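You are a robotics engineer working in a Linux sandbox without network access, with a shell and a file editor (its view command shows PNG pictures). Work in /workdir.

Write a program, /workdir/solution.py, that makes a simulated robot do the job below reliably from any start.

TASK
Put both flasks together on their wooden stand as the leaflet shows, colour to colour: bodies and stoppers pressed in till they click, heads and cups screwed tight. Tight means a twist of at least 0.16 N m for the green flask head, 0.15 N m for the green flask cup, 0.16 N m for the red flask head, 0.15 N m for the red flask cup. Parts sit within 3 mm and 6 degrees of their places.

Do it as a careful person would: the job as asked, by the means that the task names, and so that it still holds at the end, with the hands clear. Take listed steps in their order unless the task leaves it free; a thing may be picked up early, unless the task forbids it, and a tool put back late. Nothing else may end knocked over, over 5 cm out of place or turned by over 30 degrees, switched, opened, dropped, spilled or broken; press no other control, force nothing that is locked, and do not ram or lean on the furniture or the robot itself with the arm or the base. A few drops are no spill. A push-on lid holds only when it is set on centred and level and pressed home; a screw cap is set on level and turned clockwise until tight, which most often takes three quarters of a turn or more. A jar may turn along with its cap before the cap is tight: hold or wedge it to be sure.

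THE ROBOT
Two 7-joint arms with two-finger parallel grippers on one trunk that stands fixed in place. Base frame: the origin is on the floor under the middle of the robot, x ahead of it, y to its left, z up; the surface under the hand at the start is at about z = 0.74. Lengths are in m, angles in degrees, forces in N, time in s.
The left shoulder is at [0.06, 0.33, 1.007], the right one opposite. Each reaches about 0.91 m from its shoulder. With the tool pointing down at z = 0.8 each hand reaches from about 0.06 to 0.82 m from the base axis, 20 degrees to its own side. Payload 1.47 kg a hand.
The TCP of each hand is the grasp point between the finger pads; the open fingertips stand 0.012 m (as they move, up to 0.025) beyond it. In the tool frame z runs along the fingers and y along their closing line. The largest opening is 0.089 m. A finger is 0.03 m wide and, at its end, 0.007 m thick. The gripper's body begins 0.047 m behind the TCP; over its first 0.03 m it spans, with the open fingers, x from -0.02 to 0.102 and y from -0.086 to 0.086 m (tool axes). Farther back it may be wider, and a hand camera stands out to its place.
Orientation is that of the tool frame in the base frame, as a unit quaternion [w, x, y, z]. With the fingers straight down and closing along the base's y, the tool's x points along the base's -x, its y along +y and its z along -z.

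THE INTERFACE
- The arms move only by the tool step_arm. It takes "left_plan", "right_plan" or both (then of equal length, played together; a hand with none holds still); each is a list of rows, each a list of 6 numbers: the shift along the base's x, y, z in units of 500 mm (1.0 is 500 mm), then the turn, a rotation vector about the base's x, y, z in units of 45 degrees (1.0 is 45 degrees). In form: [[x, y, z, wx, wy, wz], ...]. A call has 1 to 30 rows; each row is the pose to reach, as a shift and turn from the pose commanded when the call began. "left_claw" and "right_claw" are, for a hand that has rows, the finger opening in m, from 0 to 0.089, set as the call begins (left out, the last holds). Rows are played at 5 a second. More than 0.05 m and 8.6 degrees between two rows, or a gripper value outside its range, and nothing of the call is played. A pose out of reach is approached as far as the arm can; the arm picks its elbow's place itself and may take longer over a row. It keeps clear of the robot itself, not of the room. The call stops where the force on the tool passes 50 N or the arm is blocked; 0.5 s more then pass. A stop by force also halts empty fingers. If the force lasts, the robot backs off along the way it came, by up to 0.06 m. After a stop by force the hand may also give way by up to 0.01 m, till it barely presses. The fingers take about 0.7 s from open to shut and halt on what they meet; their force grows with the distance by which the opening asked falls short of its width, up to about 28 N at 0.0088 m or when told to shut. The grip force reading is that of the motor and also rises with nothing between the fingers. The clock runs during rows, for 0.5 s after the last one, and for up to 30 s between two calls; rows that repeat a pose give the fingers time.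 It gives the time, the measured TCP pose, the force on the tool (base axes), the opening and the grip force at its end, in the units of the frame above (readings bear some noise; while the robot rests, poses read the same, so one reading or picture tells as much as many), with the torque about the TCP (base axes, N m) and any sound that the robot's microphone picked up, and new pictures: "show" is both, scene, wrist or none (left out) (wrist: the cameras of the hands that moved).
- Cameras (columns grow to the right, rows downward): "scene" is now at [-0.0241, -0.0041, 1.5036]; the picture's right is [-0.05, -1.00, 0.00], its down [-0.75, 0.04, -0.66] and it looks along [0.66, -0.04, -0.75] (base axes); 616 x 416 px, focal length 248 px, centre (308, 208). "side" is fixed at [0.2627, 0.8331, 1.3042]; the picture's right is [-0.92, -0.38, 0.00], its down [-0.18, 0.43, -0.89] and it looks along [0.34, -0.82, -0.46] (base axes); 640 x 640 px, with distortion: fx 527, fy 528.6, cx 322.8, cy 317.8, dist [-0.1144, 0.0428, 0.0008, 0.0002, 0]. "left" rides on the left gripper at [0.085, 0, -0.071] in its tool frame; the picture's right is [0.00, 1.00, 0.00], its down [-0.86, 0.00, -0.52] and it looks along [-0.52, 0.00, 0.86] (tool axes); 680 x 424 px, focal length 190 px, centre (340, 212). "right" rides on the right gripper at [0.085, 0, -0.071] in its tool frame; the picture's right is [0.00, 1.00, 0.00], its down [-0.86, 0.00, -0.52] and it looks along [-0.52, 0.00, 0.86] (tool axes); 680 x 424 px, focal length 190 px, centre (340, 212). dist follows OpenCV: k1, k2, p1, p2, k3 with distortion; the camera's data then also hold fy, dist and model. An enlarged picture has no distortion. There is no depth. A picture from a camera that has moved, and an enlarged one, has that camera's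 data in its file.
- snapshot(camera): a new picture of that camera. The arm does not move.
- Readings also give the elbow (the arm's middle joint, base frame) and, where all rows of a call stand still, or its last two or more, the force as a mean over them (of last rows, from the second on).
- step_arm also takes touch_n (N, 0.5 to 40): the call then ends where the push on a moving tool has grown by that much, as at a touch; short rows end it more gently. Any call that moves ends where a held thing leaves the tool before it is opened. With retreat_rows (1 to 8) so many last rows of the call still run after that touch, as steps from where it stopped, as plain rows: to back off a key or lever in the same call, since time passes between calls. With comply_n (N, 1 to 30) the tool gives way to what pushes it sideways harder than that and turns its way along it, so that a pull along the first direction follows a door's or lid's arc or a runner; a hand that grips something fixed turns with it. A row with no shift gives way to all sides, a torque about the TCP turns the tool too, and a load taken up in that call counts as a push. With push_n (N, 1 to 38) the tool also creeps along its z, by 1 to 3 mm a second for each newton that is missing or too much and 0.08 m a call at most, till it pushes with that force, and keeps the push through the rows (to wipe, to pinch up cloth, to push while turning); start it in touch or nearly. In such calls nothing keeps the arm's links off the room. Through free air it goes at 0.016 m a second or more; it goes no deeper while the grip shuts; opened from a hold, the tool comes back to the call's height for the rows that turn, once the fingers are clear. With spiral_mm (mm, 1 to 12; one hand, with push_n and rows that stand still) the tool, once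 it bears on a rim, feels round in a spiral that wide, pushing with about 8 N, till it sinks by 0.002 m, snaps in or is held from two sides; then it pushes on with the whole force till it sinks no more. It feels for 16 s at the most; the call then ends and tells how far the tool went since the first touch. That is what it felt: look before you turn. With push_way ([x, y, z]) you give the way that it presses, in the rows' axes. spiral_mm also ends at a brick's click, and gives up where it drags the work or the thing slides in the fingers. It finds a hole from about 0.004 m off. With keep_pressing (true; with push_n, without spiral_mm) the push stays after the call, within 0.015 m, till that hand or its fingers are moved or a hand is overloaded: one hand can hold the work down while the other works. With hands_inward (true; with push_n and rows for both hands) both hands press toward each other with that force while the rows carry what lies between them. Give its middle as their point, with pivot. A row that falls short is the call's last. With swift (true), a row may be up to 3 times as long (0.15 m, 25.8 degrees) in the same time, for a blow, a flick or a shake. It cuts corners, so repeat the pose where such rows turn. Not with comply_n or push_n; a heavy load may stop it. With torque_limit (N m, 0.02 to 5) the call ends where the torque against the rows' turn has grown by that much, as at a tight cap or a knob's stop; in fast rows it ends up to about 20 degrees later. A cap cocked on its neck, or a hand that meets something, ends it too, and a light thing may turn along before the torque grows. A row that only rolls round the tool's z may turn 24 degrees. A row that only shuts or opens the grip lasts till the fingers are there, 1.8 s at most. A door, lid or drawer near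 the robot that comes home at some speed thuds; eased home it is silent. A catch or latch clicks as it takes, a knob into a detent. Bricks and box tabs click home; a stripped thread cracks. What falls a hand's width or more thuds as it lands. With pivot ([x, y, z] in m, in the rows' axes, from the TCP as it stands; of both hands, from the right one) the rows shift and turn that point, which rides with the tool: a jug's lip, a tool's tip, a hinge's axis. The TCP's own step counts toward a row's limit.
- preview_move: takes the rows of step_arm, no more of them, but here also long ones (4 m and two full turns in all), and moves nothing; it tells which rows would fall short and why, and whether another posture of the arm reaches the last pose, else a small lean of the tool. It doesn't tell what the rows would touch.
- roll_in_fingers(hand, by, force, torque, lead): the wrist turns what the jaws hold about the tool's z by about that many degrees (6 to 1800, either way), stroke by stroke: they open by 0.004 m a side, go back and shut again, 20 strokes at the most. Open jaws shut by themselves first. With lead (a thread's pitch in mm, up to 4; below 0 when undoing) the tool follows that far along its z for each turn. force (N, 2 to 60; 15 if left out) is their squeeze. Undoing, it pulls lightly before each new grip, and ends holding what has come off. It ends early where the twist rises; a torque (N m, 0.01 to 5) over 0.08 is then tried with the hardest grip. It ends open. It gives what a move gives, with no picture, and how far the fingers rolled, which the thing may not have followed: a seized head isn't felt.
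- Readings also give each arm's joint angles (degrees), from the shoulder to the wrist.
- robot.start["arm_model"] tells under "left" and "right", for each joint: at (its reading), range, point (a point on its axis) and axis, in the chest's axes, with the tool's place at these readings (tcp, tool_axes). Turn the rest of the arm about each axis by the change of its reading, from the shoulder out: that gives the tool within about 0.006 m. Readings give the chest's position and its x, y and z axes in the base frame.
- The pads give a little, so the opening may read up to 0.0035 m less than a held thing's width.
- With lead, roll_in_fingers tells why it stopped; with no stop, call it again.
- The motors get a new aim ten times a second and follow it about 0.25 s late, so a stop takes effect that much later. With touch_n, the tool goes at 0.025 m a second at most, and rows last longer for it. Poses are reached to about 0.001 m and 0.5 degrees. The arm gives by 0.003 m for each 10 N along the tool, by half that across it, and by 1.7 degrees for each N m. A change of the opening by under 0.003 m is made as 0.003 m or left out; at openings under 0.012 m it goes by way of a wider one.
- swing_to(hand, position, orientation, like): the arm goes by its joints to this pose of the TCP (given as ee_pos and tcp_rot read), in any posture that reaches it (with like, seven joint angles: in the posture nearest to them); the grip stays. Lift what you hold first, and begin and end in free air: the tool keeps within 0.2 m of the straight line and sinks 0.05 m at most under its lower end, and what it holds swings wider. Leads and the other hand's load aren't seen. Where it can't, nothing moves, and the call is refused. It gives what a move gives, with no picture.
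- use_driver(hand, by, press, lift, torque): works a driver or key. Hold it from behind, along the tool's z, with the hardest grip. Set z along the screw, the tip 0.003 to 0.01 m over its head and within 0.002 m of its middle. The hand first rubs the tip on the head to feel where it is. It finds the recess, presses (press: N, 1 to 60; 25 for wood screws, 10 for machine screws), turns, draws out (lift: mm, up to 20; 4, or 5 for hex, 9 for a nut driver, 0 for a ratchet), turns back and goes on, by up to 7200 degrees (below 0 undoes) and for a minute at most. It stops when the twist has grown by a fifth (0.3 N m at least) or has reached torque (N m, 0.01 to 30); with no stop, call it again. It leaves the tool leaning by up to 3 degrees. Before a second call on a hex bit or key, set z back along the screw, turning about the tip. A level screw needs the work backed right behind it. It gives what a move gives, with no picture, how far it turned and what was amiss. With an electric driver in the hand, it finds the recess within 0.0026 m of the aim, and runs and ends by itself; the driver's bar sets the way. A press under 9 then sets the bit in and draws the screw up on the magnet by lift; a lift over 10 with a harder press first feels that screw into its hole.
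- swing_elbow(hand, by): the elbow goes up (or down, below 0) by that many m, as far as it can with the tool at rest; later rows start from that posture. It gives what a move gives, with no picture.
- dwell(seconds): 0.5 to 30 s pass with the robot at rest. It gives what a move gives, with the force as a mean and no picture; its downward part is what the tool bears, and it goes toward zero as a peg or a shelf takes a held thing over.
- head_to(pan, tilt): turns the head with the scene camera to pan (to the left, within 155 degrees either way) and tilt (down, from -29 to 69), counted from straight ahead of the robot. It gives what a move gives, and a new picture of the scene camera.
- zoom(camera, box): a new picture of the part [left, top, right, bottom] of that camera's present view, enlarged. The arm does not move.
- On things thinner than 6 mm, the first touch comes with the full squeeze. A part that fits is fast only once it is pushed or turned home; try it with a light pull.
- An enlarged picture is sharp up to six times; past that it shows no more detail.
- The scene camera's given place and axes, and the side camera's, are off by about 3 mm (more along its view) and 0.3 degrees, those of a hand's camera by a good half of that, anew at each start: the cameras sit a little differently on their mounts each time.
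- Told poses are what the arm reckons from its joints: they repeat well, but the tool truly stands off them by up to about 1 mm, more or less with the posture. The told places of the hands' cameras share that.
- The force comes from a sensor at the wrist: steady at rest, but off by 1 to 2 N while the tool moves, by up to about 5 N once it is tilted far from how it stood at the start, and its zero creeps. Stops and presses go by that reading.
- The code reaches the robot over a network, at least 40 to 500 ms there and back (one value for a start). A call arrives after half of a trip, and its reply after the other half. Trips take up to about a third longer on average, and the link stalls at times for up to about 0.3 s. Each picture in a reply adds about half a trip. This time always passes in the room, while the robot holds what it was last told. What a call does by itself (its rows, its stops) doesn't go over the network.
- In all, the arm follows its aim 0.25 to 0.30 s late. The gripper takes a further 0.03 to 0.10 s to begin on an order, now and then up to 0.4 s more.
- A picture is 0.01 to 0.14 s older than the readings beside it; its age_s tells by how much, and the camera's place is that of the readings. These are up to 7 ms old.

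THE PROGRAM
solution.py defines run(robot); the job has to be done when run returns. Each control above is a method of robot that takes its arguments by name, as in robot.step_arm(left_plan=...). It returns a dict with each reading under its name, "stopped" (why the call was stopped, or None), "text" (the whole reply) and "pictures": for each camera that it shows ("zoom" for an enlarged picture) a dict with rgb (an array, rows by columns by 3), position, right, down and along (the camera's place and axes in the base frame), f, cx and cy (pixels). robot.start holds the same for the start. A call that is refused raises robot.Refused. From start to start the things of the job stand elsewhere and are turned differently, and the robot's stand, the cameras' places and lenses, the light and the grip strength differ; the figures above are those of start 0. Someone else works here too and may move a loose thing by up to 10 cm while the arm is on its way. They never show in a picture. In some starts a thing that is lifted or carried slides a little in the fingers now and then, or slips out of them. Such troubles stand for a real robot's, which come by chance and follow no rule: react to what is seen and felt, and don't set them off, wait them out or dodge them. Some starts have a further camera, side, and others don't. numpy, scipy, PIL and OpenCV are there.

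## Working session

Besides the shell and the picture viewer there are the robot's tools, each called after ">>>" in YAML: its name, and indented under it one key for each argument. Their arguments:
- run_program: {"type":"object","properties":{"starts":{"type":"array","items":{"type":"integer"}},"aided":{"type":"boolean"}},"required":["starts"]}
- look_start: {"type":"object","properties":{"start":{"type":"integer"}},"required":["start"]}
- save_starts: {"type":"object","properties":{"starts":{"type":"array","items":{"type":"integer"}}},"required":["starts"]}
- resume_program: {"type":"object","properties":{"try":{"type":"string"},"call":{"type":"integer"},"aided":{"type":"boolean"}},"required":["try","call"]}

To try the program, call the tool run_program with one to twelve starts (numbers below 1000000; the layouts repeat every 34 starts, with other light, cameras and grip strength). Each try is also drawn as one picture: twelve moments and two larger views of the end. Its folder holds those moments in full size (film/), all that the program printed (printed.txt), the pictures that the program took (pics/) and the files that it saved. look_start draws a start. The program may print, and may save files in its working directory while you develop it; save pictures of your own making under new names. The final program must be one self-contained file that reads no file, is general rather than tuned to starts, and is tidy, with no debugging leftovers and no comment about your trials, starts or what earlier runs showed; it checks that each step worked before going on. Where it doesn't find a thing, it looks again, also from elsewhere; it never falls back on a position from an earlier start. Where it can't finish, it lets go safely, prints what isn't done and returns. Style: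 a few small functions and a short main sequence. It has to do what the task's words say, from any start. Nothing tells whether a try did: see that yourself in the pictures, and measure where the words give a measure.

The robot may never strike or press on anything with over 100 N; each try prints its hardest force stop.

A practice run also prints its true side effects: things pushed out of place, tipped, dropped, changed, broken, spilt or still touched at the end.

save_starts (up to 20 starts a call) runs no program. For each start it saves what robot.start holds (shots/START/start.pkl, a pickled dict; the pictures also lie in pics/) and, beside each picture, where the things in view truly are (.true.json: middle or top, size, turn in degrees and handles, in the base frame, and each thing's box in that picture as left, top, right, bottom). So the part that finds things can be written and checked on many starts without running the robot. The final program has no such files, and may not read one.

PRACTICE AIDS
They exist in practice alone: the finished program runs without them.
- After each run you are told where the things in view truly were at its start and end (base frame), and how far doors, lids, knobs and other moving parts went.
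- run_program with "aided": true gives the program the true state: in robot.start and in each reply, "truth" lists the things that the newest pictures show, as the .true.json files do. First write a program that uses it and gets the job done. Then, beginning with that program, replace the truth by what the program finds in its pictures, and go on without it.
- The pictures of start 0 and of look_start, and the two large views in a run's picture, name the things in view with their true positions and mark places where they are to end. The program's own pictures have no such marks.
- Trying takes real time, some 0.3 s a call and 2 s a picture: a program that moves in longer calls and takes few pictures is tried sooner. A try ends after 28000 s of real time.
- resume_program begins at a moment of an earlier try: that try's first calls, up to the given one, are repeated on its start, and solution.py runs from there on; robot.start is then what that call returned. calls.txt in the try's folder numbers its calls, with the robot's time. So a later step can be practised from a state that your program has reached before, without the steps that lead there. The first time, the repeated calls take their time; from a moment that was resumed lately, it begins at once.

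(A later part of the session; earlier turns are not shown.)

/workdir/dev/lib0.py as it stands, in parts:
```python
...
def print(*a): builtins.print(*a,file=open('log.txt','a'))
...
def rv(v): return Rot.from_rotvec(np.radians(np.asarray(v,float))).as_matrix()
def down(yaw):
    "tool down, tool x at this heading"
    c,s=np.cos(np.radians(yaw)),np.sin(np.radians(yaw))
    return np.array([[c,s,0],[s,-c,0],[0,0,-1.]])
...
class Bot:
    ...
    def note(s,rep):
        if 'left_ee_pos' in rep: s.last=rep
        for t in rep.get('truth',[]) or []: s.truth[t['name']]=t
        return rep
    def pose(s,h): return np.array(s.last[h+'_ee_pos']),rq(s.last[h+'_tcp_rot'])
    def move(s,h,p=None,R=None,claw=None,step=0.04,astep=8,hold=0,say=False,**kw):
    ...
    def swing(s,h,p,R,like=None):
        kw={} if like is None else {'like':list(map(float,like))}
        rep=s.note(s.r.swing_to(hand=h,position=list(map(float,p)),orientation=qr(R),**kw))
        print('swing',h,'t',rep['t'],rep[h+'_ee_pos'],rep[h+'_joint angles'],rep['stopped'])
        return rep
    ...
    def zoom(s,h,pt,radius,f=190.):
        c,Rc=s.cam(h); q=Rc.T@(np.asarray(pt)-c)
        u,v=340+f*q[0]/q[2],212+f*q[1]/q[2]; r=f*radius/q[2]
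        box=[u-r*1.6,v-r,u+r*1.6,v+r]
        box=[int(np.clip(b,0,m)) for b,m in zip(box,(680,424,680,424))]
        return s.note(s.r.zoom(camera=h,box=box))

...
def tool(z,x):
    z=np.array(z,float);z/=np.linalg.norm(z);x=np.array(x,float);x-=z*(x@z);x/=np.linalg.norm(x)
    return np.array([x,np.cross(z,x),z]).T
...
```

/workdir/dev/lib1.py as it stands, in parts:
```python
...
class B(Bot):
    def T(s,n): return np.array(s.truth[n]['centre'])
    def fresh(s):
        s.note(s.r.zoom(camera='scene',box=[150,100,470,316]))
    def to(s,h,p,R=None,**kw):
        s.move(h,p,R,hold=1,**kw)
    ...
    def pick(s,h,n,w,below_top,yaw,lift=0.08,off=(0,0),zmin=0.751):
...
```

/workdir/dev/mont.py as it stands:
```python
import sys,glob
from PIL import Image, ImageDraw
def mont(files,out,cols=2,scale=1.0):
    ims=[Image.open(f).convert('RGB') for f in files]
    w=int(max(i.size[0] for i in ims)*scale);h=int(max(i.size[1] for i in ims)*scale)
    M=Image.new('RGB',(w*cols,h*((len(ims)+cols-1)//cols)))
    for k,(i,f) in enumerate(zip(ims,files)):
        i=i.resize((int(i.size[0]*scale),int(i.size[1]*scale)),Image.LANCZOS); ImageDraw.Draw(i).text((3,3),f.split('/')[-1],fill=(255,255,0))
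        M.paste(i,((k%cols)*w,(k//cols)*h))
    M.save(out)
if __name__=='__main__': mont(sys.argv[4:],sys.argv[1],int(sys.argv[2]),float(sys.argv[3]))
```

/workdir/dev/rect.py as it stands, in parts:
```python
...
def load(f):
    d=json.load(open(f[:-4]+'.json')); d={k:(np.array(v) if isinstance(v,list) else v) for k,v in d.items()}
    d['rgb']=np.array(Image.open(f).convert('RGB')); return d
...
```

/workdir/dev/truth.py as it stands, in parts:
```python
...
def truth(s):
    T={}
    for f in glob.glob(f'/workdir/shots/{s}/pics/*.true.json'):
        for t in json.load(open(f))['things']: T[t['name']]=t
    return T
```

```bash
cd /workdir; cat > dev/lg.sh <<'EOF'
cat $1/log.txt | grep -v '_mean' | sed 's/stop stopped in row.*J \[/STOP J [/' | sed 's/ J \[.*, \([-0-9.]*\)\]/ J7 \1/' | sed 's/stop None//' | cut -c1-${2:-300}
EOF
sh dev/lg.sh runs/013_start0;  python3 dev/mont.py pics/m.png 3 0.8 runs/013_start0/pics/*zoom.png
```

```text
right t 129.3 -> [ 0.6061 -0.1487  0.9359] err mm [ 0.1 -0.2 -0. ] deg 0.26 F [-0.2, 0.0, 0.5] T [0.0, -0.02, 0.01] w 0.0541 28.0  J7 110.9
right t 130.7 -> [ 0.6067 -0.1484  0.9299] err mm [0.7 0.1 6. ] deg 0.00 F [-0.3, 0.0, 0.7] T [0.0, 0.0, 0.0] w 0.0541 27.7 STOP J7 110.9
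      >> stopped in row 1 (right hand): the force on the tool changed by as much as was asked; the commanded pose now lies on the row's line, as far along as the tool got
bottom at 0.9059999999999999
right t 148.0 -> [ 0.6071 -0.1479  0.9294] err mm [ 0.4  0.5 -0.5] deg 1.48 F [-1.0, -0.6, 5.9] T [-0.01, 0.1, 0.02] w 0.0541 27.6  J7 111.8
      >> the right tool went since the first touch: [-0.0001, 0.0001, -0.0005]
bottom at 0.9055
   TRUE red carry ring [0.607, -0.149, 0.911] -91.0 4 [0.903, 0.918]
   TRUE red flask body [0.605, -0.149, 0.835] 37.0 0 [0.764, 0.906]
   TRUE flask stand [0.604, -0.09, 0.758] -90.0 0 [0.749, 0.768]
right t 149.3 -> [ 0.6063 -0.1477  0.9288] err mm [-0.8  0.2 29.9] deg 0.41 F [-0.3, -0.1, 0.3] T [0.02, -0.03, 0.01] w 0.0541 27.8 STOP J7 111.8
      >> stopped in row 1 (right hand): the force on the tool changed by as much as was asked; the commanded pose now lies on the row's line, as far along as the tool got
bottom at 0.9048999999999999
   TRUE red carry ring [0.606, -0.149, 0.911] -91.0 8 [0.901, 0.92]
right t 150.6 -> [ 0.6065 -0.1475  0.929 ] err mm [0.2 0.2 0.2] deg 0.49 F [-0.1, 0.1, 0.4] T [-0.01, -0.01, 0.0] w 0.0701 0.0  J7 111.3
right t 151.9 -> [ 0.6034 -0.151   0.9905] err mm [-0.6 -1.   0.5] deg 0.16 F [-0.1, -0.1, 0.3] T [0.0, -0.02, 0.0] w 0.0701 0.0  J7 110.6
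   TRUE red carry ring [0.607, -0.149, 0.908] -92.0 40 [0.879, 0.937]
   TRUE red flask body [0.605, -0.149, 0.835] 37.0 0 [0.764, 0.906]
right t 155.4 -> [ 0.4005 -0.0991  0.9695] err mm [ 0.5  0.9 -0.5] deg 0.36 F [0.0, 0.0, 0.1] T [0.01, -0.01, 0.0] w 0.0701 0.1  J7 31.2
right t 157.3 -> [ 3.987e-01 -3.000e-04  8.443e-01] err mm [-0.3 -0.3  0.3] deg 0.28 F [-0.2, -0.2, 0.4] T [0.03, -0.02, 0.01] w 0.0589 0.0  J7 48.7
right t 158.3 -> [3.993e-01 2.000e-04 8.134e-01] err mm [ 0.3  0.2 -0.6] deg 0.26 F [-0.2, 0.1, 0.4] T [0.0, -0.03, 0.0] w 0.0589 0.0  J7 51.0
right t 159.7 -> [ 3.991e-01 -6.000e-04  8.008e-01] err mm [ 0.1 -0.6  0.2] deg 0.51 F [-0.6, -0.2, 0.2] T [0.03, -0.08, 0.0] w 0.0589 0.0  J7 50.7
right t 161.7 -> [ 3.991e-01 -6.000e-04  8.008e-01] err mm [0. 0. 0.] deg 0.11 F [-0.2, -0.1, 0.3] T [0.01, -0.02, -0.01] w 0.0419 28.1  J7 50.7
right t 163.6 -> [3.9820e-01 2.0000e-04 1.0012e+00] err mm [-0.8  0.2  0.6] deg 0.11 F [-0.2, -0.2, 0.1] T [0.03, -0.03, 0.0] w 0.0419 28.1  J7 43.6
   TRUE large tea strainer [0.398, 0.0, 0.962] -139.0 0 [0.94, 0.984]
d 0.060799999999999965
right t 165.9 -> [ 0.6043 -0.1503  0.9852] err mm [ 0.3 -0.3 -0.6] deg 0.54 F [-0.4, -0.2, 0.0] T [0.02, -0.07, 0.0] w 0.0419 27.2  J7 41.2
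right t 167.2 -> [ 0.6046 -0.1492  0.9751] err mm [0.6 0.8 2.3] deg 0.36 F [-0.5, -0.5, 3.5] T [-0.04, -0.01, 0.0] w 0.0419 27.9  J7 41.3
right t 168.3 -> [ 0.6046 -0.1493  0.9752] err mm [ 0.6  0.7 64.4] deg 0.26 F [-0.2, -0.2, 1.0] T [-0.02, -0.04, 0.01] w 0.0419 27.1 STOP J7 41.4
      >> stopped in row 1 (right hand): the force on the tool changed by as much as was asked; the commanded pose now lies on the row's line, as far along as the tool got
bottom at 0.9144
   TRUE large tea strainer [0.605, -0.15, 0.937] -158.0 2 [0.914, 0.96]
right t 169.6 -> [ 0.6046 -0.1493  0.9751] err mm [ 0.   0.  -0.1] deg 0.12 F [-0.2, 0.0, 0.4] T [0.0, -0.03, 0.0] w 0.0602 0.1  J7 41.4
right t 170.7 -> [ 0.6036 -0.1499  0.9895] err mm [-0.4  0.1 -0.5] deg 0.00 F [-0.2, -0.2, 0.2] T [0.04, -0.02, -0.01] w 0.0602 0.1  J7 41.2
   TRUE large tea strainer [0.61, -0.135, 0.924] -175.0 64 [0.887, 0.96]
right t 173.5 -> [ 0.6797 -0.2     0.9795] err mm [-0.3  0.  -0.5] deg 0.33 F [-0.4, -0.1, 0.4] T [0.01, -0.05, 0.0] w 0.0602 0.1  J7 101.3
right t 175.4 -> [ 0.7064 -0.1797  0.8472] err mm [ 0.4 -0.7  0.2] deg 0.11 F [-0.3, -0.3, 0.2] T [0.05, -0.03, 0.0] w 0.0701 0.0  J7 102.4
right t 176.7 -> [ 0.7066 -0.1783  0.8179] err mm [0.6 0.7 0.9] deg 0.26 F [-0.2, 0.0, 0.5] T [0.0, -0.02, 0.0] w 0.0701 0.1  J7 102.4
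right t 179.2 -> [ 0.7052 -0.1791  0.7763] err mm [-0.8 -0.1 -0.7] deg 0.11 F [-0.3, -0.2, 0.4] T [0.02, -0.04, 0.01] w 0.0701 0.1  J7 102.2
right t 181.0 -> [ 0.7053 -0.1792  0.7768] err mm [ 0.1 -0.1  0.5] deg 0.23 F [-0.3, -0.3, 0.4] T [0.05, -0.03, 0.01] w 0.0541 27.7  J7 102.2
right t 182.9 -> [ 0.7061 -0.1791  0.9576] err mm [ 0.1 -0.1  0.6] deg 0.00 F [-0.3, -0.2, 0.2] T [0.02, -0.04, 0.0] w 0.0541 27.7  J7 102.3
   TRUE red flask head [0.706, -0.179, 0.949] -25.0 0 [0.93, 0.968]
d 0.027800000000000047
right t 186.6 -> [ 0.6038 -0.15    0.9572] err mm [-0.2  0.  -0.6] deg 0.14 F [0.0, -0.1, 0.2] T [0.03, -0.02, 0.0] w 0.0541 27.6  J7 2.9
right t 190.3 -> [ 0.6039 -0.1495  0.9573] err mm [-0.1  0.5 -0.5] deg 0.34 F [-0.2, -0.1, 0.2] T [0.01, -0.03, 0.0] w 0.0541 27.8  J7 -93.6
      >> heard: thud
right t 192.6 -> [ 0.6037 -0.1499  0.9263] err mm [-0.3  0.1 18.5] deg 0.00 F [-0.2, -0.1, 0.7] T [0.02, 0.01, 0.0] w 0.0541 27.4 STOP J7 -92.9
      >> stopped in row 2 (right hand): the force on the tool changed by as much as was asked; the commanded pose now lies on the row's line, as far along as the tool got
bottom at 0.8985
   TRUE red flask head [0.604, -0.15, 0.918] -174.0 0 [0.898, 0.937]
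right t 194.3 -> [ 0.6046 -0.1496  0.926 ] err mm [ 0.9  0.3 -0.3] deg 0.33 F [-0.5, -0.5, 4.0] T [0.01, 0.04, 0.02] w 0.0541 27.5  J7 -64.5
bottom at 0.8982
   TRUE red flask head [0.604, -0.15, 0.917] 156.0 0 [0.898, 0.936]
   TRUE red flask body [0.605, -0.15, 0.835] 30.0 0 [0.764, 0.906]
   TRUE red carry ring [0.602, -0.158, 0.886] -109.0 0 [0.882, 0.891]
right t 196.0 -> [ 0.6048 -0.1497  0.9257] err mm [ 0.2 -0.1 -0.3] deg 0.31 F [-0.6, -0.4, 3.9] T [0.0, 0.05, 0.01] w 0.0541 27.5  J7 -35.7
bottom at 0.8978999999999999
   TRUE red flask head [0.605, -0.15, 0.917] 125.0 0 [0.898, 0.936]
   TRUE red flask body [0.605, -0.15, 0.835] 29.0 0 [0.764, 0.906]
   TRUE red carry ring [0.602, -0.158, 0.886] -109.0 0 [0.882, 0.891]
right t 197.7 -> [ 0.6046 -0.1498  0.9255] err mm [-0.2 -0.1 -0.2] deg 0.32 F [-0.2, -0.2, 3.5] T [0.0, 0.02, 0.02] w 0.0541 27.4  J7 -7.2
bottom at 0.8976999999999999
   TRUE red flask head [0.604, -0.15, 0.917] 96.0 0 [0.898, 0.936]
   TRUE red flask body [0.605, -0.15, 0.835] 28.0 0 [0.764, 0.906]
   TRUE red carry ring [0.601, -0.158, 0.886] -110.0 0 [0.882, 0.891]
right t 199.4 -> [ 0.6051 -0.15    0.9253] err mm [ 0.5 -0.2 -0.2] deg 0.31 F [-1.2, -0.1, 4.9] T [0.04, 0.09, 0.02] w 0.0541 27.2  J7 21.4
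bottom at 0.8975
   TRUE red flask head [0.605, -0.15, 0.917] 66.0 0 [0.897, 0.936]
   TRUE red flask body [0.605, -0.15, 0.835] 27.0 0 [0.764, 0.906]
   TRUE red carry ring [0.601, -0.158, 0.886] -112.0 0 [0.882, 0.891]
right t 201.1 -> [ 0.6052 -0.15    0.9251] err mm [ 0.1  0.  -0.2] deg 0.21 F [-1.2, -0.5, 5.2] T [0.0, 0.12, 0.02] w 0.0541 26.8  J7 50.2
bottom at 0.8973
   TRUE red flask head [0.605, -0.15, 0.916] 36.0 0 [0.897, 0.935]
   TRUE red flask body [0.605, -0.15, 0.835] 26.0 0 [0.764, 0.906]
   TRUE red carry ring [0.601, -0.157, 0.886] -112.0 0 [0.882, 0.891]
right t 202.8 -> [ 0.6054 -0.1499  0.9249] err mm [ 0.2  0.1 -0.2] deg 0.17 F [-0.7, -0.3, 4.7] T [-0.04, 0.01, 0.02] w 0.0541 27.6  J7 78.9
bottom at 0.8971
   TRUE red flask head [0.605, -0.15, 0.916] 6.0 0 [0.897, 0.935]
   TRUE red flask body [0.605, -0.15, 0.835] 26.0 0 [0.764, 0.906]
   TRUE red carry ring [0.602, -0.157, 0.886] -113.0 0 [0.882, 0.891]
right t 204.5 -> [ 0.6052 -0.15    0.9246] err mm [-0.2 -0.1 -0.3] deg 0.28 F [-0.7, -0.4, 4.7] T [0.0, 0.05, 0.02] w 0.0541 28.0  J7 108.0
bottom at 0.8967999999999999
   TRUE red flask head [0.605, -0.15, 0.916] -25.0 0 [0.897, 0.935]
   TRUE red flask body [0.605, -0.15, 0.835] 25.0 0 [0.764, 0.906]
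   TRUE red carry ring [0.601, -0.157, 0.886] -114.0 0 [0.882, 0.891]
right t 206.2 -> [ 0.6049 -0.1501  0.9244] err mm [-0.3 -0.1 -0.2] deg 0.31 F [-0.6, 0.1, 3.8] T [-0.01, 0.12, 0.02] w 0.0541 28.1  J7 136.5
bottom at 0.8966
   TRUE red flask head [0.605, -0.15, 0.916] -54.0 0 [0.897, 0.935]
   TRUE red flask body [0.605, -0.15, 0.835] 24.0 0 [0.764, 0.906]
   TRUE red carry ring [0.601, -0.157, 0.886] -115.0 0 [0.882, 0.891]
```

View /workdir/pics/m.png

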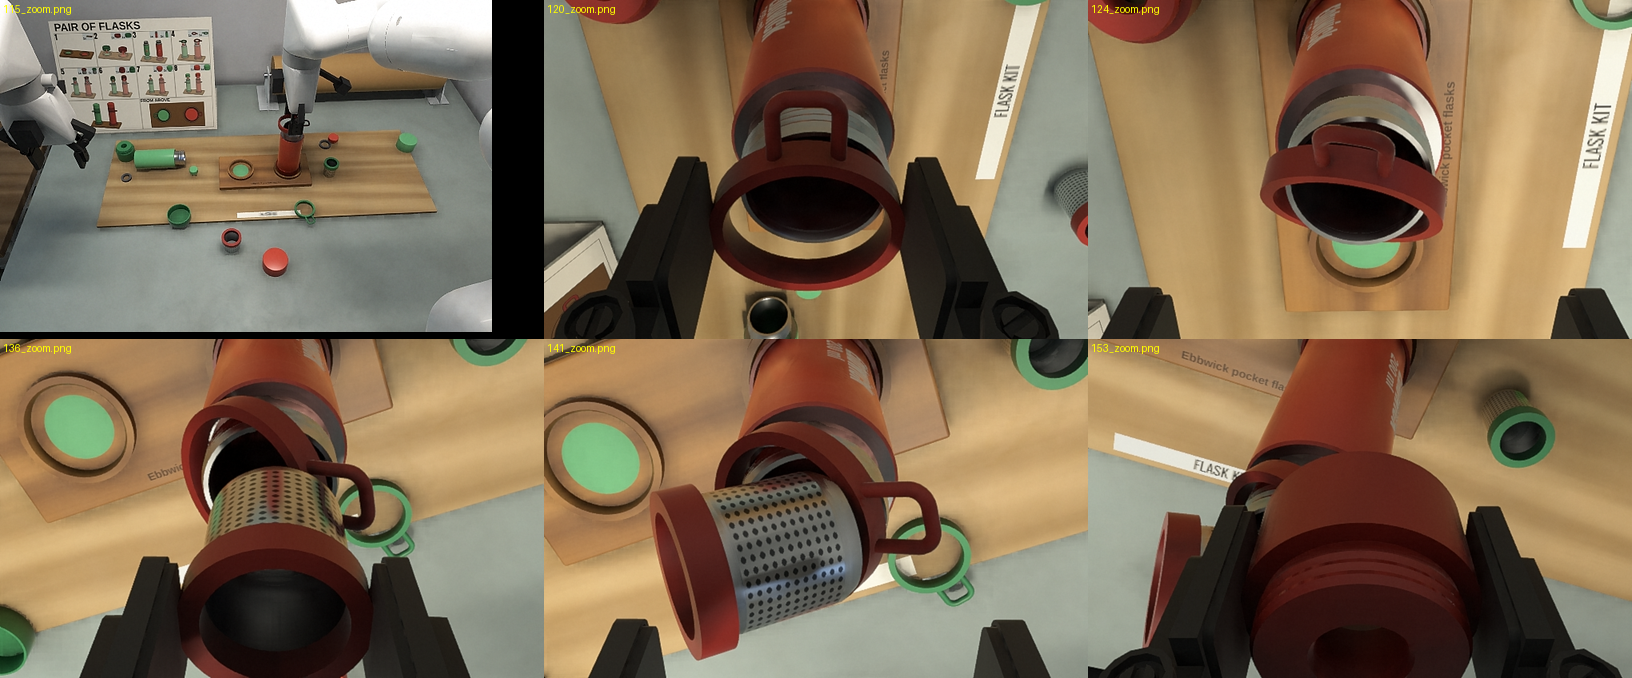

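```bash
cd /workdir; tail -1 runs/013_start0/calls.txt; cat > solution.py <<'EOF'
import sys,os,time; sys.path.insert(0,'/workdir/dev')
from lib1 import *
def run(robot):
    b=B(robot); h='right'; d=0.0278
    b.note(robot.snapshot(camera=h)); b.fresh()
    def info(): 
        print('bottom at %.4f'%(b.pose(h)[0][2]-d),[ (b.truth[n]['yaw']) for n in ('red flask head','red flask body','red carry ring','red flask boot','flask stand')],b.truth['red flask head']['foot_top_z'])
    p=np.array([0.6048,-0.15,0.9245])
    for f in (5,15,15):
        b.move(h,claw=0.066,hold=1)
        b.to(h,p,down(0),astep=20); b.to(h,p,down(120),astep=20); b.move(h,claw=0,hold=1)
        for k in range(8):
            R=rv([0,0,-30])@b.pose(h)[1]
            r=b.move(h,None,R,push_n=f,torque_limit=0.3,hold=1); info()
            if r['stopped']: break
        b.move(h,claw=0.066,hold=1); b.to(h,p+[0,0,0.07]);b.to(h,p+[0,0,0.05]); p[2]=b.truth['red flask head']['foot_top_z'][0]+d; b.to(h,p)
        if r['stopped']: break
EOF
```

```text
135 206.2 s step_arm
```

>>> resume_program:
  try: "013_start0"
  call: 135
  aided: true

```text
start 0: the program ran to its end; ended at 287 s after 50 calls; force stops 0; side effects: none; picture: runs/014_start0/film.png
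truly, at the start (base frame, m): green flask boot middle [0.475, 0.119, 0.759], turned -178.0 degrees; green carry ring middle [0.474, -0.177, 0.753], turned -163.0 degrees; small tea strainer middle [0.59, -0.255, 0.771], turned -94.0 degrees; red flask boot middle [0.549, -0.356, 0.759], turned -126.0 degrees; red carry ring middle [0.463, 0.245, 0.754], turned -3.0 degrees; large tea strainer middle [0.676, 0.391, 0.762], turned -140.0 degrees; green flask body middle [0.631, 0.175, 0.773], turned -76.0 degrees; green flask head middle [0.682, 0.271, 0.768], turned -123.0 degrees; green spout stopper middle [0.61, 0.09, 0.758], turned 104.0 degrees; green flask cup middle [0.676, -0.482, 0.764], turned 57.0 degrees; red flask body middle [0.7, -0.092, 0.82], turned -4.0 degrees; red flask head middle [0.706, -0.179, 0.768], turned -25.0 degrees; red spout stopper middle [0.706, -0.289, 0.758], turned 31.0 degrees; red flask cup middle [0.718, 0.097, 0.764], turned 119.0 degrees; flask stand middle [0.603, -0.09, 0.758], turned -90.0 degrees; flask kit board middle [0.603, -0.09, 0.747], turned -90.0 degrees
truly, at the end (base frame, m): green flask boot middle [0.475, 0.119, 0.759], turned -178.0 degrees; green carry ring middle [0.474, -0.177, 0.753], turned -163.0 degrees; small tea strainer middle [0.59, -0.255, 0.771], turned -94.0 degrees; red flask boot middle [0.606, -0.149, 0.771], turned -19.0 degrees; red carry ring middle [0.614, -0.148, 0.887], turned 7.0 degrees; large tea strainer middle [0.419, -0.332, 0.76], turned -49.0 degrees; green flask body middle [0.644, 0.175, 0.773], turned 1.0 degrees; green flask head middle [0.682, 0.271, 0.768], turned -123.0 degrees; green spout stopper middle [0.61, 0.09, 0.758], turned 105.0 degrees; green flask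 cup middle [0.676, -0.482, 0.764], turned 57.0 degrees; red flask body middle [0.606, -0.149, 0.835], turned 145.0 degrees; red flask head middle [0.606, -0.149, 0.912], turned -54.0 degrees; red spout stopper middle [0.706, -0.289, 0.758], turned 31.0 degrees; red flask cup middle [0.35, -0.091, 0.755], turned 100.0 degrees; flask stand middle [0.605, -0.089, 0.758], turned -90.0 degrees; flask kit board middle [0.603, -0.09, 0.747], turned -90.0 degrees
```

```bash
cd /workdir; sh dev/lg.sh runs/014_start0 | sed 's/err mm.*deg [0-9.]* //' | paste -sd' ' | sed 's/right t/\nt/g' | cut -c1-220
```

```text
t 207.9 -> [ 0.6047 -0.1504  0.9217] F [-0.2, -0.1, 0.1] T [0.02, -0.03, 0.01] w 0.0659 0.0  J7 136.4 
t 209.9 -> [ 0.6042 -0.1504  0.9248] F [-0.1, 0.1, 0.3] T [-0.02, -0.02, 0.0] w 0.0659 0.0  J7 21.1 
t 212.0 -> [ 0.605  -0.1498  0.9248] F [-0.1, 0.1, 0.3] T [-0.01, -0.01, 0.0] w 0.0659 0.0  J7 -93.4 
t 213.5 -> [ 0.605  -0.1498  0.9248] F [0.0, 0.0, 0.3] T [0.02, 0.0, -0.01] w 0.0538 27.4  J7 -93.4 
t 215.2 -> [ 0.6052 -0.1491  0.9242] F [-0.5, -0.4, 4.8] T [-0.04, 0.02, 0.01] w 0.0538 28.1  J7 -64.7 bottom at 0.8964 [-84.0, 21.0, -118.0, -160.0, -90.0] [0.896, 0.934] 
t 216.9 -> [ 0.6053 -0.1491  0.924 ] F [-1.1, -0.3, 5.2] T [-0.05, 0.12, 0.01] w 0.0538 28.0  J7 -36.3 bottom at 0.8962 [-114.0, 20.0, -118.0, -161.0, -90.0] [0.896, 0.934] 
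t 218.6 -> [ 0.6051 -0.1488  0.9237] F [-1.2, -0.4, 4.9] T [-0.07, 0.15, 0.01] w 0.0538 28.3  J7 -7.5 bottom at 0.8959 [-144.0, 19.0, -119.0, -162.0, -90.0] [0.896, 0.934] 
t 220.3 -> [ 0.6056 -0.1493  0.9234] F [-1.5, 0.5, 4.6] T [0.0, 0.15, 0.01] w 0.0538 27.9  J7 20.8 bottom at 0.8956 [-174.0, 19.0, -120.0, -162.0, -90.0] [0.895, 0.934] 
t 221.9 -> [ 0.6056 -0.1492  0.9232] F [-1.3, 0.3, 4.7] T [-0.02, 0.16, 0.01] w 0.0538 27.9  J7 49.5 bottom at 0.8954 [156.0, 18.0, -121.0, -163.0, -90.0] [0.895, 0.934] 
t 223.6 -> [ 0.6057 -0.1491  0.9229] F [-1.1, 0.2, 4.4] T [-0.07, 0.15, 0.01] w 0.0538 27.7  J7 78.4 bottom at 0.8951 [126.0, 17.0, -121.0, -164.0, -90.0] [0.895, 0.933] 
t 225.3 -> [ 0.6056 -0.1491  0.9227] F [-1.5, 0.4, 4.5] T [0.0, 0.13, 0.02] w 0.0538 27.8  J7 107.5 bottom at 0.8949 [96.0, 17.0, -122.0, -164.0, -90.0] [0.895, 0.933] 
t 227.0 -> [ 0.6059 -0.1489  0.9224] F [-1.8, -0.3, 6.2] T [-0.11, 0.21, 0.02] w 0.0538 27.9  J7 136.3 bottom at 0.8946 [66.0, 16.0, -122.0, -165.0, -90.0] [0.894, 0.933] 
t 228.8 -> [ 0.6057 -0.1489  0.9225] F [-0.1, 0.1, 0.0] T [-0.01, -0.01, 0.0] w 0.0656 0.0  J7 136.3 
t 230.0 -> [ 0.6041 -0.1508  0.9911] F [-0.2, 0.1, 0.1] T [-0.03, -0.02, 0.0] w 0.0656 0.0  J7 136.6 
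t 231.1 -> [ 0.6047 -0.1495  0.9742] F [0.0, 0.1, 0.0] T [-0.02, 0.0, -0.01] w 0.0656 0.0  J7 136.6 
t 232.4 -> [ 0.6049 -0.1505  0.9231] F [-0.3, 0.1, 0.2] T [-0.01, -0.04, 0.0] w 0.0656 0.0  J7 136.2 
t 233.5 -> [ 0.6049 -0.1505  0.9233] F [-0.1, 0.1, 0.1] T [-0.02, -0.02, -0.01] w 0.0656 0.1  J7 136.2 
t 235.8 -> [ 0.6047 -0.1498  0.9226] F [0.0, 0.3, 0.1] T [-0.03, 0.0, 0.0] w 0.0656 0.1  J7 20.5 
t 237.9 -> [ 0.605  -0.1498  0.9224] F [-0.2, 0.3, 0.3] T [-0.04, -0.02, 0.01] w 0.0656 0.0  J7 -94.3 
t 239.7 -> [ 0.6052 -0.15    0.9225] F [0.0, 0.3, 0.4] T [-0.04, -0.01, 0.0] w 0.0531 27.4  J7 -94.3 
t 241.4 -> [ 0.6058 -0.1493  0.9219] F [-2.8, -0.8, 14.6] T [-0.09, 0.4, 0.02] w 0.0531 28.0  J7 -65.8 bottom at 0.8941 [36.0, 14.0, -124.0, -167.0, -90.0] [0.894, 0.932] 
t 243.1 -> [ 0.606  -0.1494  0.9217] F [-3.2, -0.8, 14.6] T [-0.08, 0.41, 0.03] w 0.0531 27.9  J7 -37.2 bottom at 0.8939 [6.0, 14.0, -124.0, -167.0, -90.0] [0.894, 0.932] 
t 244.8 -> [ 0.6067 -0.1489  0.9215] F [-3.2, -0.7, 13.9] T [-0.04, 0.32, 0.03] w 0.0531 27.6  J7 -8.5 bottom at 0.8937 [-24.0, 14.0, -125.0, -167.0, -90.0] [0.893, 0.932] 
t 246.5 -> [ 0.6067 -0.149   0.9212] F [-2.6, -0.4, 14.5] T [-0.15, 0.19, 0.02] w 0.0531 27.8  J7 20.3 bottom at 0.8934 [-54.0, 14.0, -125.0, -167.0, -90.0] [0.893, 0.932] 
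t 248.3 -> [ 0.6069 -0.1492  0.921 ] F [-2.5, -0.5, 14.4] T [-0.17, 0.18, 0.03] w 0.0531 28.4  J7 49.1 bottom at 0.8932 [-84.0, 13.0, -125.0, -167.0, -90.0] [0.893, 0.932] 
t 250.0 -> [ 0.6068 -0.1492  0.9206] F [-3.1, -0.5, 14.9] T [-0.3, 0.35, 0.02] w 0.0531 27.7  J7 78.1 bottom at 0.8928 [-114.0, 13.0, -125.0, -168.0, -90.0] [0.893, 0.931] 
t 251.7 -> [ 0.6069 -0.1489  0.9203] F [-2.8, -0.3, 15.0] T [-0.24, 0.35, 0.0] w 0.0531 28.1  J7 107.0 bottom at 0.8925 [-144.0, 13.0, -125.0, -168.0, -90.0] [0.893, 0.931] 
t 253.4 -> [ 0.6067 -0.1487  0.9201] F [-2.3, -0.3, 14.8] T [-0.13, 0.38, 0.06] w 0.0531 28.0  J7 135.7 bottom at 0.8923 [-174.0, 13.0, -126.0, -168.0, -90.0] [0.892, 0.931] 
t 255.1 -> [ 0.6063 -0.1489  0.92  ] F [0.0, 0.2, 0.1] T [-0.03, 0.0, 0.0] w 0.0656 0.1  J7 135.8 
t 256.4 -> [ 0.6034 -0.1519  0.9826] F [-0.1, 0.4, 0.2] T [-0.06, -0.01, 0.0] w 0.0656 0.1  J7 135.9 
t 257.5 -> [ 0.6049 -0.1491  0.9725] F [-0.2, 0.3, 0.3] T [-0.04, -0.02, 0.0] w 0.0656 0.0  J7 136.0 
t 258.8 -> [ 0.6046 -0.15    0.9202] F [0.0, 0.1, 0.3] T [-0.03, 0.0, 0.0] w 0.0656 0.0  J7 135.5 
t 259.9 -> [ 0.6047 -0.1501  0.9204] F [0.0, 0.1, 0.2] T [-0.02, 0.01, 0.0] w 0.0656 0.0  J7 135.5 
t 262.2 -> [ 0.6047 -0.1496  0.9212] F [0.0, 0.2, -0.1] T [-0.04, 0.0, 0.0] w 0.0656 0.0  J7 20.1 
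t 264.5 -> [ 0.6044 -0.1504  0.9201] F [-0.1, 0.3, 0.1] T [-0.04, -0.01, 0.0] w 0.0656 0.2  J7 -95.1 
t 266.3 -> [ 0.6047 -0.1502  0.9213] F [0.4, 0.4, 2.6] T [-0.05, 0.06, 0.01] w 0.0541 28.1  J7 -95.0 
t 268.4 -> [ 0.6064 -0.1491  0.9201] F [-2.0, -0.3, 15.0] T [-0.1, 0.28, 0.04] w 0.0541 27.7  J7 -66.6 bottom at 0.8923 [156.0, -10.0, -149.0, 170.0, -90.0] [0.892, 0.93] 
t 270.5 -> [ 0.6066 -0.1493  0.9201] F [-1.1, 0.2, 14.3] T [-0.06, 0.13, 0.05] w 0.0541 27.6  J7 -38.3 bottom at 0.8923 [126.0, -38.0, -176.0, 145.0, -90.0] [0.892, 0.93] 
t 272.2 -> [ 0.6066 -0.1493  0.9201] F [-1.5, 0.2, 15.1] T [-0.1, 0.1, 0.06] w 0.0541 27.9  J7 -9.6 bottom at 0.8923 [96.0, -68.0, 154.0, 117.0, -90.0] [0.892, 0.931] 
t 273.9 -> [ 0.6068 -0.1494  0.9201] F [-1.6, 0.7, 14.2] T [-0.13, 0.09, 0.05] w 0.0541 27.9  J7 19.3 bottom at 0.8923 [66.0, -98.0, 124.0, 89.0, -90.0] [0.892, 0.931] 
t 275.5 -> [ 0.6068 -0.1496  0.9201] F [-1.1, -0.1, 14.1] T [-0.24, 0.09, 0.05] w 0.0541 28.3  J7 48.8 bottom at 0.8923 [36.0, -128.0, 94.0, 60.0, -90.0] [0.892, 0.931] 
t 277.6 -> [ 0.6068 -0.15    0.9199] F [-1.4, 0.0, 15.1] T [-0.23, 0.14, 0.06] w 0.0541 28.0  J7 77.2 bottom at 0.8921 [6.0, -155.0, 67.0, 36.0, -90.0] [0.892, 0.931] 
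t 279.7 -> [ 0.6065 -0.1493  0.9198] F [-2.1, -0.2, 15.6] T [-0.15, 0.31, 0.06] w 0.0541 28.0  J7 106.1 bottom at 0.8920 [-24.0, 175.0, 37.0, 9.0, -90.0] [0.892, 0.93] 
t 281.4 -> [ 0.6066 -0.1492  0.9198] F [-1.6, 0.3, 15.1] T [-0.08, 0.19, 0.05] w 0.0541 27.5  J7 134.7 bottom at 0.8920 [-54.0, 145.0, 7.0, -19.0, -90.0] [0.892, 0.93] 
t 283.1 -> [ 0.607  -0.1497  0.9194] F [-0.1, 0.2, 0.1] T [-0.02, -0.02, 0.0] w 0.0659 0.1  J7 134.7 
t 284.4 -> [ 0.602  -0.1511  0.9812] F [0.0, 0.3, 0.4] T [-0.05, 0.0, 0.0] w 0.0659 0.0  J7 135.5 
t 285.5 -> [ 0.6051 -0.1496  0.9707] F [0.1, 0.4, 0.1] T [-0.05, 0.02, 0.0] w 0.0659 0.0  J7 135.4 
t 287.0 -> [ 0.6054 -0.1502  0.9202] F [0.0, 0.2, 0.3] T [-0.03, 0.0, 0.0] w 0.0659 0.0  J7 134.9
```

```bash
cd /workdir; cat > dev/kin.py <<'EOF'
import numpy as np
from scipy.spatial.transform import Rotation as Rot
def skew(a): return np.array([[0,-a[2],a[1]],[a[2],0,-a[0]],[-a[1],a[0],0]])
class Arm:
    def __init__(s,start,h):
        m=start['arm_model'][h]; C=np.array(start['chest axes']).T; o=np.array(start['chest position'])
        s.at=np.radians(m['at']); s.lim=np.radians(m['range'])
        s.pt=np.array(m['point'])@C.T+o; s.ax=np.array(m['axis'])@C.T; s.ax/=np.linalg.norm(s.ax,axis=1)[:,None]
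        s.tcp=C@m['tcp']+o; s.R=Rot.from_matrix(C@np.array(m['tool_axes']).T).as_matrix()
        s.K=np.array([skew(a) for a in s.ax])
    def fk(s,q):
        n=len(q); R=np.tile(np.eye(3),(n,1,1)); t=np.zeros((n,3)); P=np.empty((n,7,3)); A=np.empty((n,7,3)); d=q-s.at
        for j in range(7):
            P[:,j]=R@s.pt[j]+t; A[:,j]=R@s.ax[j]
            R=R@(np.eye(3)+np.sin(d[:,j,None,None])*s.K[j]+(1-np.cos(d[:,j,None,None]))*(s.K[j]@s.K[j]))
            t=P[:,j]-R@s.pt[j]
        return R@s.tcp+t,R@s.R,P,A
    def ik(s,p,R,q,pull=0.0,it=60):
        q=q.copy()
        for i in range(it):
            x,Q,P,A=s.fk(q); e=np.c_[p-x,0.2*Rot.from_matrix(R@Q.transpose(0,2,1)).as_rotvec()]
            J=np.concatenate([np.cross(A,x[:,None]-P),0.2*A],2)
            Ji=J@np.linalg.inv(J.transpose(0,2,1)@J+2e-4*np.eye(6))
            z=-q*np.array([0,0,1,0,0,0,0])*(pull if i<it-12 else 0)
            d=(Ji@(e-(z[:,None]@J)[:,0])[...,None])[...,0]+z
            d*=np.minimum(1,0.3/np.abs(d).max(1))[:,None]; q=np.clip(q+d,s.lim[:,0]+0.05,s.lim[:,1]-0.05)
        return q,np.linalg.norm(e,axis=1)
EOF
cat > /tmp/h.py <<'EOF'
import sys,pickle,time; sys.path.insert(0,'/workdir/dev')
from kin import *; from lib0 import tool; from truth import truth
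np.set_printoptions(precision=3,suppress=True,linewidth=200)
st=pickle.load(open('/workdir/shots/0/start.pkl','rb'))
print(sorted({tuple(truth(s)['flask stand']['centre'][:2]) for s in range(34)}))
rng=np.random.default_rng(0)
for h,p,hd in (('left',[0.606,-0.149,0.835],-10),('left',[0.653,-0.2,0.835],-15),('right',[0.653,0.22,0.835],15),('right',[0.603,-0.03,0.835],10),('right',[0.653,0.1,0.835],40),('right',[0.603,-0.15,0.835],60)):
    a=Arm(st,h); print(h,p,hd,np.degrees(a.lim).T.round() if hd==-10 else '')
    R=tool([np.cos(np.radians(hd)),np.sin(np.radians(hd)),0],[0,0,1])
    t=time.time(); q,e=a.ik(np.array(p),R,rng.uniform(a.lim[:,0],a.lim[:,1],(400,7))*0.8,it=80); 
    x,Q,P,A=a.fk(q); ok=(e<1e-3)&(P[:,5,2]>0.82)&(np.abs(q[:,2])<1.6)&(np.abs(q[:,0])<2)
    o=np.where(ok)[0]; o=o[np.argsort(q[o,2])]
    for i in o[::max(1,len(o)//9)]: print('  ',np.degrees(q[i]).round(),'elbow',P[i,3],'wrist',P[i,5])
    print(time.time()-t)
EOF
python3 /tmp/h.py
```

```text
[(0.603, -0.14), (0.603, -0.09), (0.603, -0.04), (0.603, 0.01), (0.603, 0.06), (0.603, 0.16), (0.653, -0.14), (0.653, -0.09), (0.653, 0.01), (0.653, 0.11)]
left [0.606, -0.149, 0.835] -10 [[-175. -116. -175.   -3. -175.  -95. -175.]
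 [ 175.  118.  175.  181.  175.  178.  175.]]
   [106. 113. -90. 100. -20.  -6. 132.] elbow [0.038 0.056 0.893] wrist [ 0.373 -0.051  0.886]
   [  59.   51.   -7.   96. -129.   63.  159.] elbow [0.201 0.11  1.15 ] wrist [ 0.368 -0.079  0.906]
   [  19.   61.   41.  100. -154.   84.  138.] elbow [0.309 0.208 1.114] wrist [ 0.372 -0.056  0.891]
   [   4.   77.   60.  101. -172.   90.  122.] elbow [0.347 0.264 1.045] wrist [ 0.374 -0.042  0.875]
   [   4.   77.   60.  101. -172.   90.  122.] elbow [0.347 0.264 1.045] wrist [ 0.374 -0.042  0.875]
   [ -3.  94.  71. 101. 172.  90. 107.] elbow [0.353 0.297 0.97 ] wrist [ 0.376 -0.035  0.858]
   [ -3.  94.  71. 101. 172.  90. 107.] elbow [0.353 0.297 0.97 ] wrist [ 0.376 -0.035  0.858]
   [ -8. 114.  84. 100. 155.  84.  92.] elbow [0.329 0.314 0.88 ] wrist [ 0.376 -0.031  0.837]
   [ -8. 115.  84. 100. 154.  84.  91.] elbow [0.328 0.314 0.878] wrist [ 0.376 -0.031  0.837]
   [ -75. -112.   90.  100.  -23.   -5.  135.] elbow [0.038 0.055 0.895] wrist [ 0.372 -0.053  0.889]
   [ -76. -105.   91.   94.  -63.    0.  168.] elbow [0.042 0.043 0.93 ] wrist [ 0.366 -0.09   0.909]
0.2348785400390625
left [0.653, -0.2, 0.835] -15 
   [ 90.  98. -85.  73. -76.   7. 172.] elbow [0.112 0.041 0.96 ] wrist [ 0.417 -0.126  0.91 ]
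   [  65.   63.  -23.   76. -125.   47.  161.] elbow [0.197 0.082 1.096] wrist [ 0.421 -0.113  0.907]
   [  40.   61.   14.   79. -144.   62.  147.] elbow [0.266 0.139 1.105] wrist [ 0.425 -0.096  0.899]
   [  13.   78.   54.   82. -171.   74.  124.] elbow [0.335 0.221 1.04 ] wrist [ 0.431 -0.075  0.878]
   [  12.   79.   56.   82. -172.   74.  123.] elbow [0.337 0.225 1.034] wrist [ 0.431 -0.074  0.876]
   [  5.  95.  73.  82. 172.  74. 108.] elbow [0.345 0.256 0.967] wrist [ 0.433 -0.067  0.859]
   [  5.  95.  73.  82. 172.  74. 108.] elbow [0.345 0.256 0.967] wrist [ 0.433 -0.067  0.859]
   [  5.  95.  73.  82. 172.  74. 108.] elbow [0.345 0.256 0.967] wrist [ 0.433 -0.067  0.859]
   [ -89. -110.   83.   79.  -37.   -3.  148.] elbow [0.107 0.052 0.911] wrist [ 0.425 -0.097  0.899]
   [  2. 115.  91.  81. 154.  68.  93.] elbow [0.325 0.267 0.886] wrist [ 0.434 -0.063  0.839]
0.20334148406982422
right [0.653, 0.22, 0.835] 15 
   [ 89. 101. -88.  71. -59.   6. 159.] elbow [ 0.119 -0.044  0.95 ] wrist [0.422 0.129 0.906]
   [  58.   64.  -10.   72. -129.   51.  154.] elbow [ 0.221 -0.094  1.09 ] wrist [0.423 0.124 0.903]
   [  32.   67.   28.   75. -151.   66.  138.] elbow [ 0.29  -0.155  1.08 ] wrist [0.428 0.107 0.892]
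   [  22.   74.   45.   76. -163.   71.  129.] elbow [ 0.317 -0.186  1.053] wrist [0.43  0.099 0.883]
   [  16.   81.   57.   77. -172.   73.  121.] elbow [ 0.331 -0.209  1.023] wrist [0.431 0.093 0.874]
   [  16.   81.   57.   77. -172.   73.  121.] elbow [ 0.331 -0.209  1.023] wrist [0.431 0.093 0.874]
   [  9.  96.  74.  77. 172.  73. 108.] elbow [ 0.339 -0.236  0.962] wrist [0.433 0.086 0.858]
   [  9.  96.  74.  77. 172.  73. 108.] elbow [ 0.339 -0.236  0.962] wrist [0.433 0.086 0.858]
   [  9.  96.  74.  77. 172.  73. 108.] elbow [ 0.339 -0.236  0.962] wrist [0.433 0.086 0.858]
   [  8. 101.  79.  77. 167.  72. 104.] elbow [ 0.336 -0.241  0.941] wrist [0.434 0.085 0.853]
   [ -91. -102.   91.   71.  -57.    5.  157.] elbow [ 0.119 -0.044  0.947] wrist [0.422 0.128 0.905]
0.19999146461486816
right [0.603, -0.03, 0.835] 10 
   [ 113.  115.  -80.  110. -151.   10.  -91.] elbow [ 0.005 -0.069  0.874] wrist [0.347 0.002 0.837]
   [107. 115. -72. 127.  28. -34.  93.] elbow [ 0.032 -0.068  0.868] wrist [ 0.373 -0.148  0.839]
   [  75.   44.  -36.  125. -140.   62. -172.] elbow [ 0.149 -0.111  1.188] wrist [ 0.358 -0.063  0.91 ]
   [  75.   44.  -35.  125. -140.   62. -172.] elbow [ 0.15  -0.112  1.189] wrist [ 0.358 -0.063  0.91 ]
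   [  37.   36.    2.  127. -150.   76.  170.] elbow [ 0.23  -0.2    1.214] wrist [ 0.362 -0.085  0.91 ]
   [  -6.   48.   43.  129. -166.   86.  148.] elbow [ 0.305 -0.321  1.175] wrist [ 0.367 -0.113  0.899]
   [-30.  76.  62. 130. 172.  88. 121.] elbow [ 0.334 -0.436  1.055] wrist [ 0.371 -0.137  0.874]
   [-30.  76.  62. 130. 172.  88. 120.] elbow [ 0.334 -0.436  1.055] wrist [ 0.371 -0.137  0.874]
   [-46. 115.  71. 127. 149.  74.  89.] elbow [ 0.274 -0.483  0.867] wrist [ 0.373 -0.148  0.833]
0.2010211944580078
right [0.653, 0.1, 0.835] 40 
   [ 78. 115. -86.  94.  27. -57.  87.] elbow [ 0.166 -0.083  0.879] wrist [ 0.513 -0.117  0.831]
   [  98.  112.  -83.   99. -154.   43.  -95.] elbow [ 0.072 -0.056  0.891] wrist [ 0.415 -0.001  0.841]
   [  90.   81.  -64.  102. -163.   55. -124.] elbow [ 0.108 -0.037  1.031] wrist [ 0.424 -0.011  0.878]
   [  74.   60.  -44.  104. -172.   60. -147.] elbow [ 0.17  -0.078  1.121] wrist [ 0.437 -0.027  0.899]
   [ 18.  49.  18. 103. 168.  59. 172.] elbow [ 0.296 -0.238  1.163] wrist [ 0.471 -0.067  0.91 ]
   [  2.  55.  36. 102. 163.  55. 160.] elbow [ 0.323 -0.289  1.139] wrist [ 0.48  -0.078  0.906]
   [-15.  73.  58. 100. 156.  47. 139.] elbow [ 0.349 -0.364  1.068] wrist [ 0.496 -0.097  0.892]
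   [-23.  88.  69.  98. 153.  41. 123.] elbow [ 0.35  -0.397  1.001] wrist [ 0.505 -0.107  0.877]
   [-13. 115.  84.  98. -28. -47. -87.] elbow [ 0.328 -0.338  0.877] wrist [ 0.415 -0.     0.831]
0.19671344757080078
right [0.603, -0.15, 0.835] 60 
   [  79.  115.  -70.  129. -148.  114.  -89.] elbow [ 0.158 -0.087  0.866] wrist [ 0.414 -0.326  0.833]
   [  76.  108.  -69.  129. -155.  118.  -95.] elbow [ 0.174 -0.076  0.901] wrist [ 0.414 -0.326  0.841]
   [  70.   93.  -67.  130. -172.  122. -108.] elbow [ 0.204 -0.072  0.971] wrist [ 0.417 -0.328  0.859]
   [  56.   66.  -59.  129.  154.  117. -135.] elbow [ 0.253 -0.124  1.102] wrist [ 0.433 -0.337  0.889]
   [  43.   51.  -47.  127.  138.  108. -148.] elbow [ 0.271 -0.187  1.161] wrist [ 0.444 -0.343  0.899]
   [  19.   40.  -23.  125.  124.   93. -158.] elbow [ 0.279 -0.275  1.2  ] wrist [ 0.455 -0.349  0.905]
   [ -28.   41.   26.  123.  107.   68. -168.] elbow [ 0.273 -0.416  1.196] wrist [ 0.466 -0.356  0.909]
   [ -47.   52.   47.  122.   98.   52. -171.] elbow [ 0.26  -0.49   1.159] wrist [ 0.47  -0.358  0.91 ]
   [-77. 113.  70. 129. -30.   4. -90.] elbow [ 0.168 -0.574  0.875] wrist [ 0.414 -0.326  0.835]
   [ -73.  102.   76.  129.   33.    4. -141.] elbow [ 0.192 -0.587  0.936] wrist [ 0.438 -0.34   0.894]
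0.18622374534606934
```

```bash
cd /workdir; tail -1 runs/014_start0/calls.txt; cat >> dev/lib1.py <<'EOF'
from kin import Arm
ST=pickle.load(open('/workdir/shots/0/start.pkl','rb'))
def gol(b,h,p,R,q0):
    a=Arm(ST,h); q,e=a.ik(np.array(p,float),R,np.radians([q0]),it=60); print('ik',np.degrees(q[0]).round(),e)
    return b.swing(h,p,R,like=np.degrees(q[0]))
EOF
cat > solution.py <<'EOF'
import sys,os,time; sys.path.insert(0,'/workdir/dev')
from lib1 import *
def run(robot):
    b=B(robot); h='right'; d=0.0278
    b.note(robot.snapshot(camera=h)); b.fresh()
    def info(n='red flask head'): 
        print('bottom at %.4f'%(b.pose(h)[0][2]-d),[ (b.truth[n]['yaw']) for n in (n,'red flask head','red flask body','red carry ring','flask stand')],b.truth[n]['foot_top_z'],b.truth['red flask body']['centre'],b.truth['red flask body']['tilt'],'L',b.last['left_ft_force'],b.last['left_ft_torque'])
    p=np.array([0.606,-0.149,0.920])
    b.to(h,p+[0,0,0.06]); b.to(h,p+[0,0,0.06],down(0),astep=20); b.to(h,p+[0,0,0.06],down(120),astep=20)
    u=np.array([np.cos(np.radians(-10)),np.sin(np.radians(-10)),0]); R=tool(u,[0,0,1]); G=np.array([0.606,-0.149,0.835])-u*0.006
    q0=[19,61,41,100,-154,84,138]
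    gol(b,'left',[0.5,0.05,1.02],R,q0)
    gol(b,'left',G-u*0.09+[0,0,0.02],R,b.last['left_joint angles'])
    b.move('left',G-u*0.05,R,claw=0.08,hold=1); b.note(robot.snapshot(camera='left'));b.note(robot.snapshot(camera='side'))
    b.move('left',G,R,touch_n=4); b.move('left',claw=0,hold=1); info()
    b.to(h,p); b.move(h,claw=0,hold=1); b.note(robot.snapshot(camera='side')); b.note(robot.snapshot(camera='scene'))
    for k in range(14):
        R=rv([0,0,-8])@b.pose(h)[1]
        r=b.move(h,None,R,hold=1); info()
        if abs(r['right_ft_torque'][2])>0.33: break
    b.move(h,claw=0.066,hold=1); b.to(h,p+[0,0,0.09]); b.zoom(h,p,0.04); info()
    b.to(h,[0.7,-0.28,0.98],down(0))
    d=b.pick(h,'red spout stopper',0.028,0.009,0,lift=0.20)
    S=lambda z: np.r_[b.T('red flask head')[:2],z]
    b.to(h,S(0.95+d),down(20)); b.zoom(h,S(0.94),0.03); b.to(h,S(0.935+d))
    b.move(h,S(0.91+d),touch_n=3); info('red spout stopper')
    for f in (8,14,20):
        b.move(h,push_n=f,hold=6); info('red spout stopper')
    b.move(h,claw=0.045,hold=1); b.to(h,S(1.02)); b.zoom(h,S(0.94),0.03); info('red spout stopper')
EOF
```

```text
185 287.0 s step_arm
```

>>> resume_program:
  try: "014_start0"
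  call: 185
  aided: true

```text
start 0: the program ran to its end; ended at 341 s after 39 calls; force stops 0; side effects: vf body b is still touched; picture: runs/015_start0/film.png
truly, at the start (base frame, m): green flask boot middle [0.475, 0.119, 0.759], turned -178.0 degrees; green carry ring middle [0.474, -0.177, 0.753], turned -163.0 degrees; small tea strainer middle [0.59, -0.255, 0.771], turned -94.0 degrees; red flask boot middle [0.549, -0.356, 0.759], turned -126.0 degrees; red carry ring middle [0.463, 0.245, 0.754], turned -3.0 degrees; large tea strainer middle [0.676, 0.391, 0.762], turned -140.0 degrees; green flask body middle [0.631, 0.175, 0.773], turned -76.0 degrees; green flask head middle [0.682, 0.271, 0.768], turned -123.0 degrees; green spout stopper middle [0.61, 0.09, 0.758], turned 104.0 degrees; green flask cup middle [0.676, -0.482, 0.764], turned 57.0 degrees; red flask body middle [0.7, -0.092, 0.82], turned -4.0 degrees; red flask head middle [0.706, -0.179, 0.768], turned -25.0 degrees; red spout stopper middle [0.706, -0.289, 0.758], turned 31.0 degrees; red flask cup middle [0.718, 0.097, 0.764], turned 119.0 degrees; flask stand middle [0.603, -0.09, 0.758], turned -90.0 degrees; flask kit board middle [0.603, -0.09, 0.747], turned -90.0 degrees
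truly, at the end (base frame, m): green flask boot middle [0.475, 0.119, 0.759], turned -178.0 degrees; green carry ring middle [0.474, -0.177, 0.753], turned -163.0 degrees; small tea strainer middle [0.59, -0.255, 0.771], turned -94.0 degrees; red flask boot middle [0.606, -0.149, 0.771], turned -19.0 degrees; red carry ring middle [0.614, -0.149, 0.887], turned 6.0 degrees; large tea strainer middle [0.419, -0.332, 0.76], turned -49.0 degrees; green flask body middle [0.645, 0.175, 0.773], turned 1.0 degrees; green flask head middle [0.682, 0.271, 0.768], turned -123.0 degrees; green spout stopper middle [0.61, 0.09, 0.758], turned 105.0 degrees; green flask cup middle [0.676, -0.482, 0.764], turned 57.0 degrees; red flask body middle [0.606, -0.149, 0.835], turned 145.0 degrees; red flask head middle [0.606, -0.15, 0.912], turned -67.0 degrees; red spout stopper middle [0.606, -0.149, 0.933], turned 49.0 degrees; red flask cup middle [0.35, -0.091, 0.755], turned 100.0 degrees; flask stand middle [0.605, -0.089, 0.758], turned -90.0 degrees; flask kit board middle [0.603, -0.09, 0.747], turned -90.0 degrees
```

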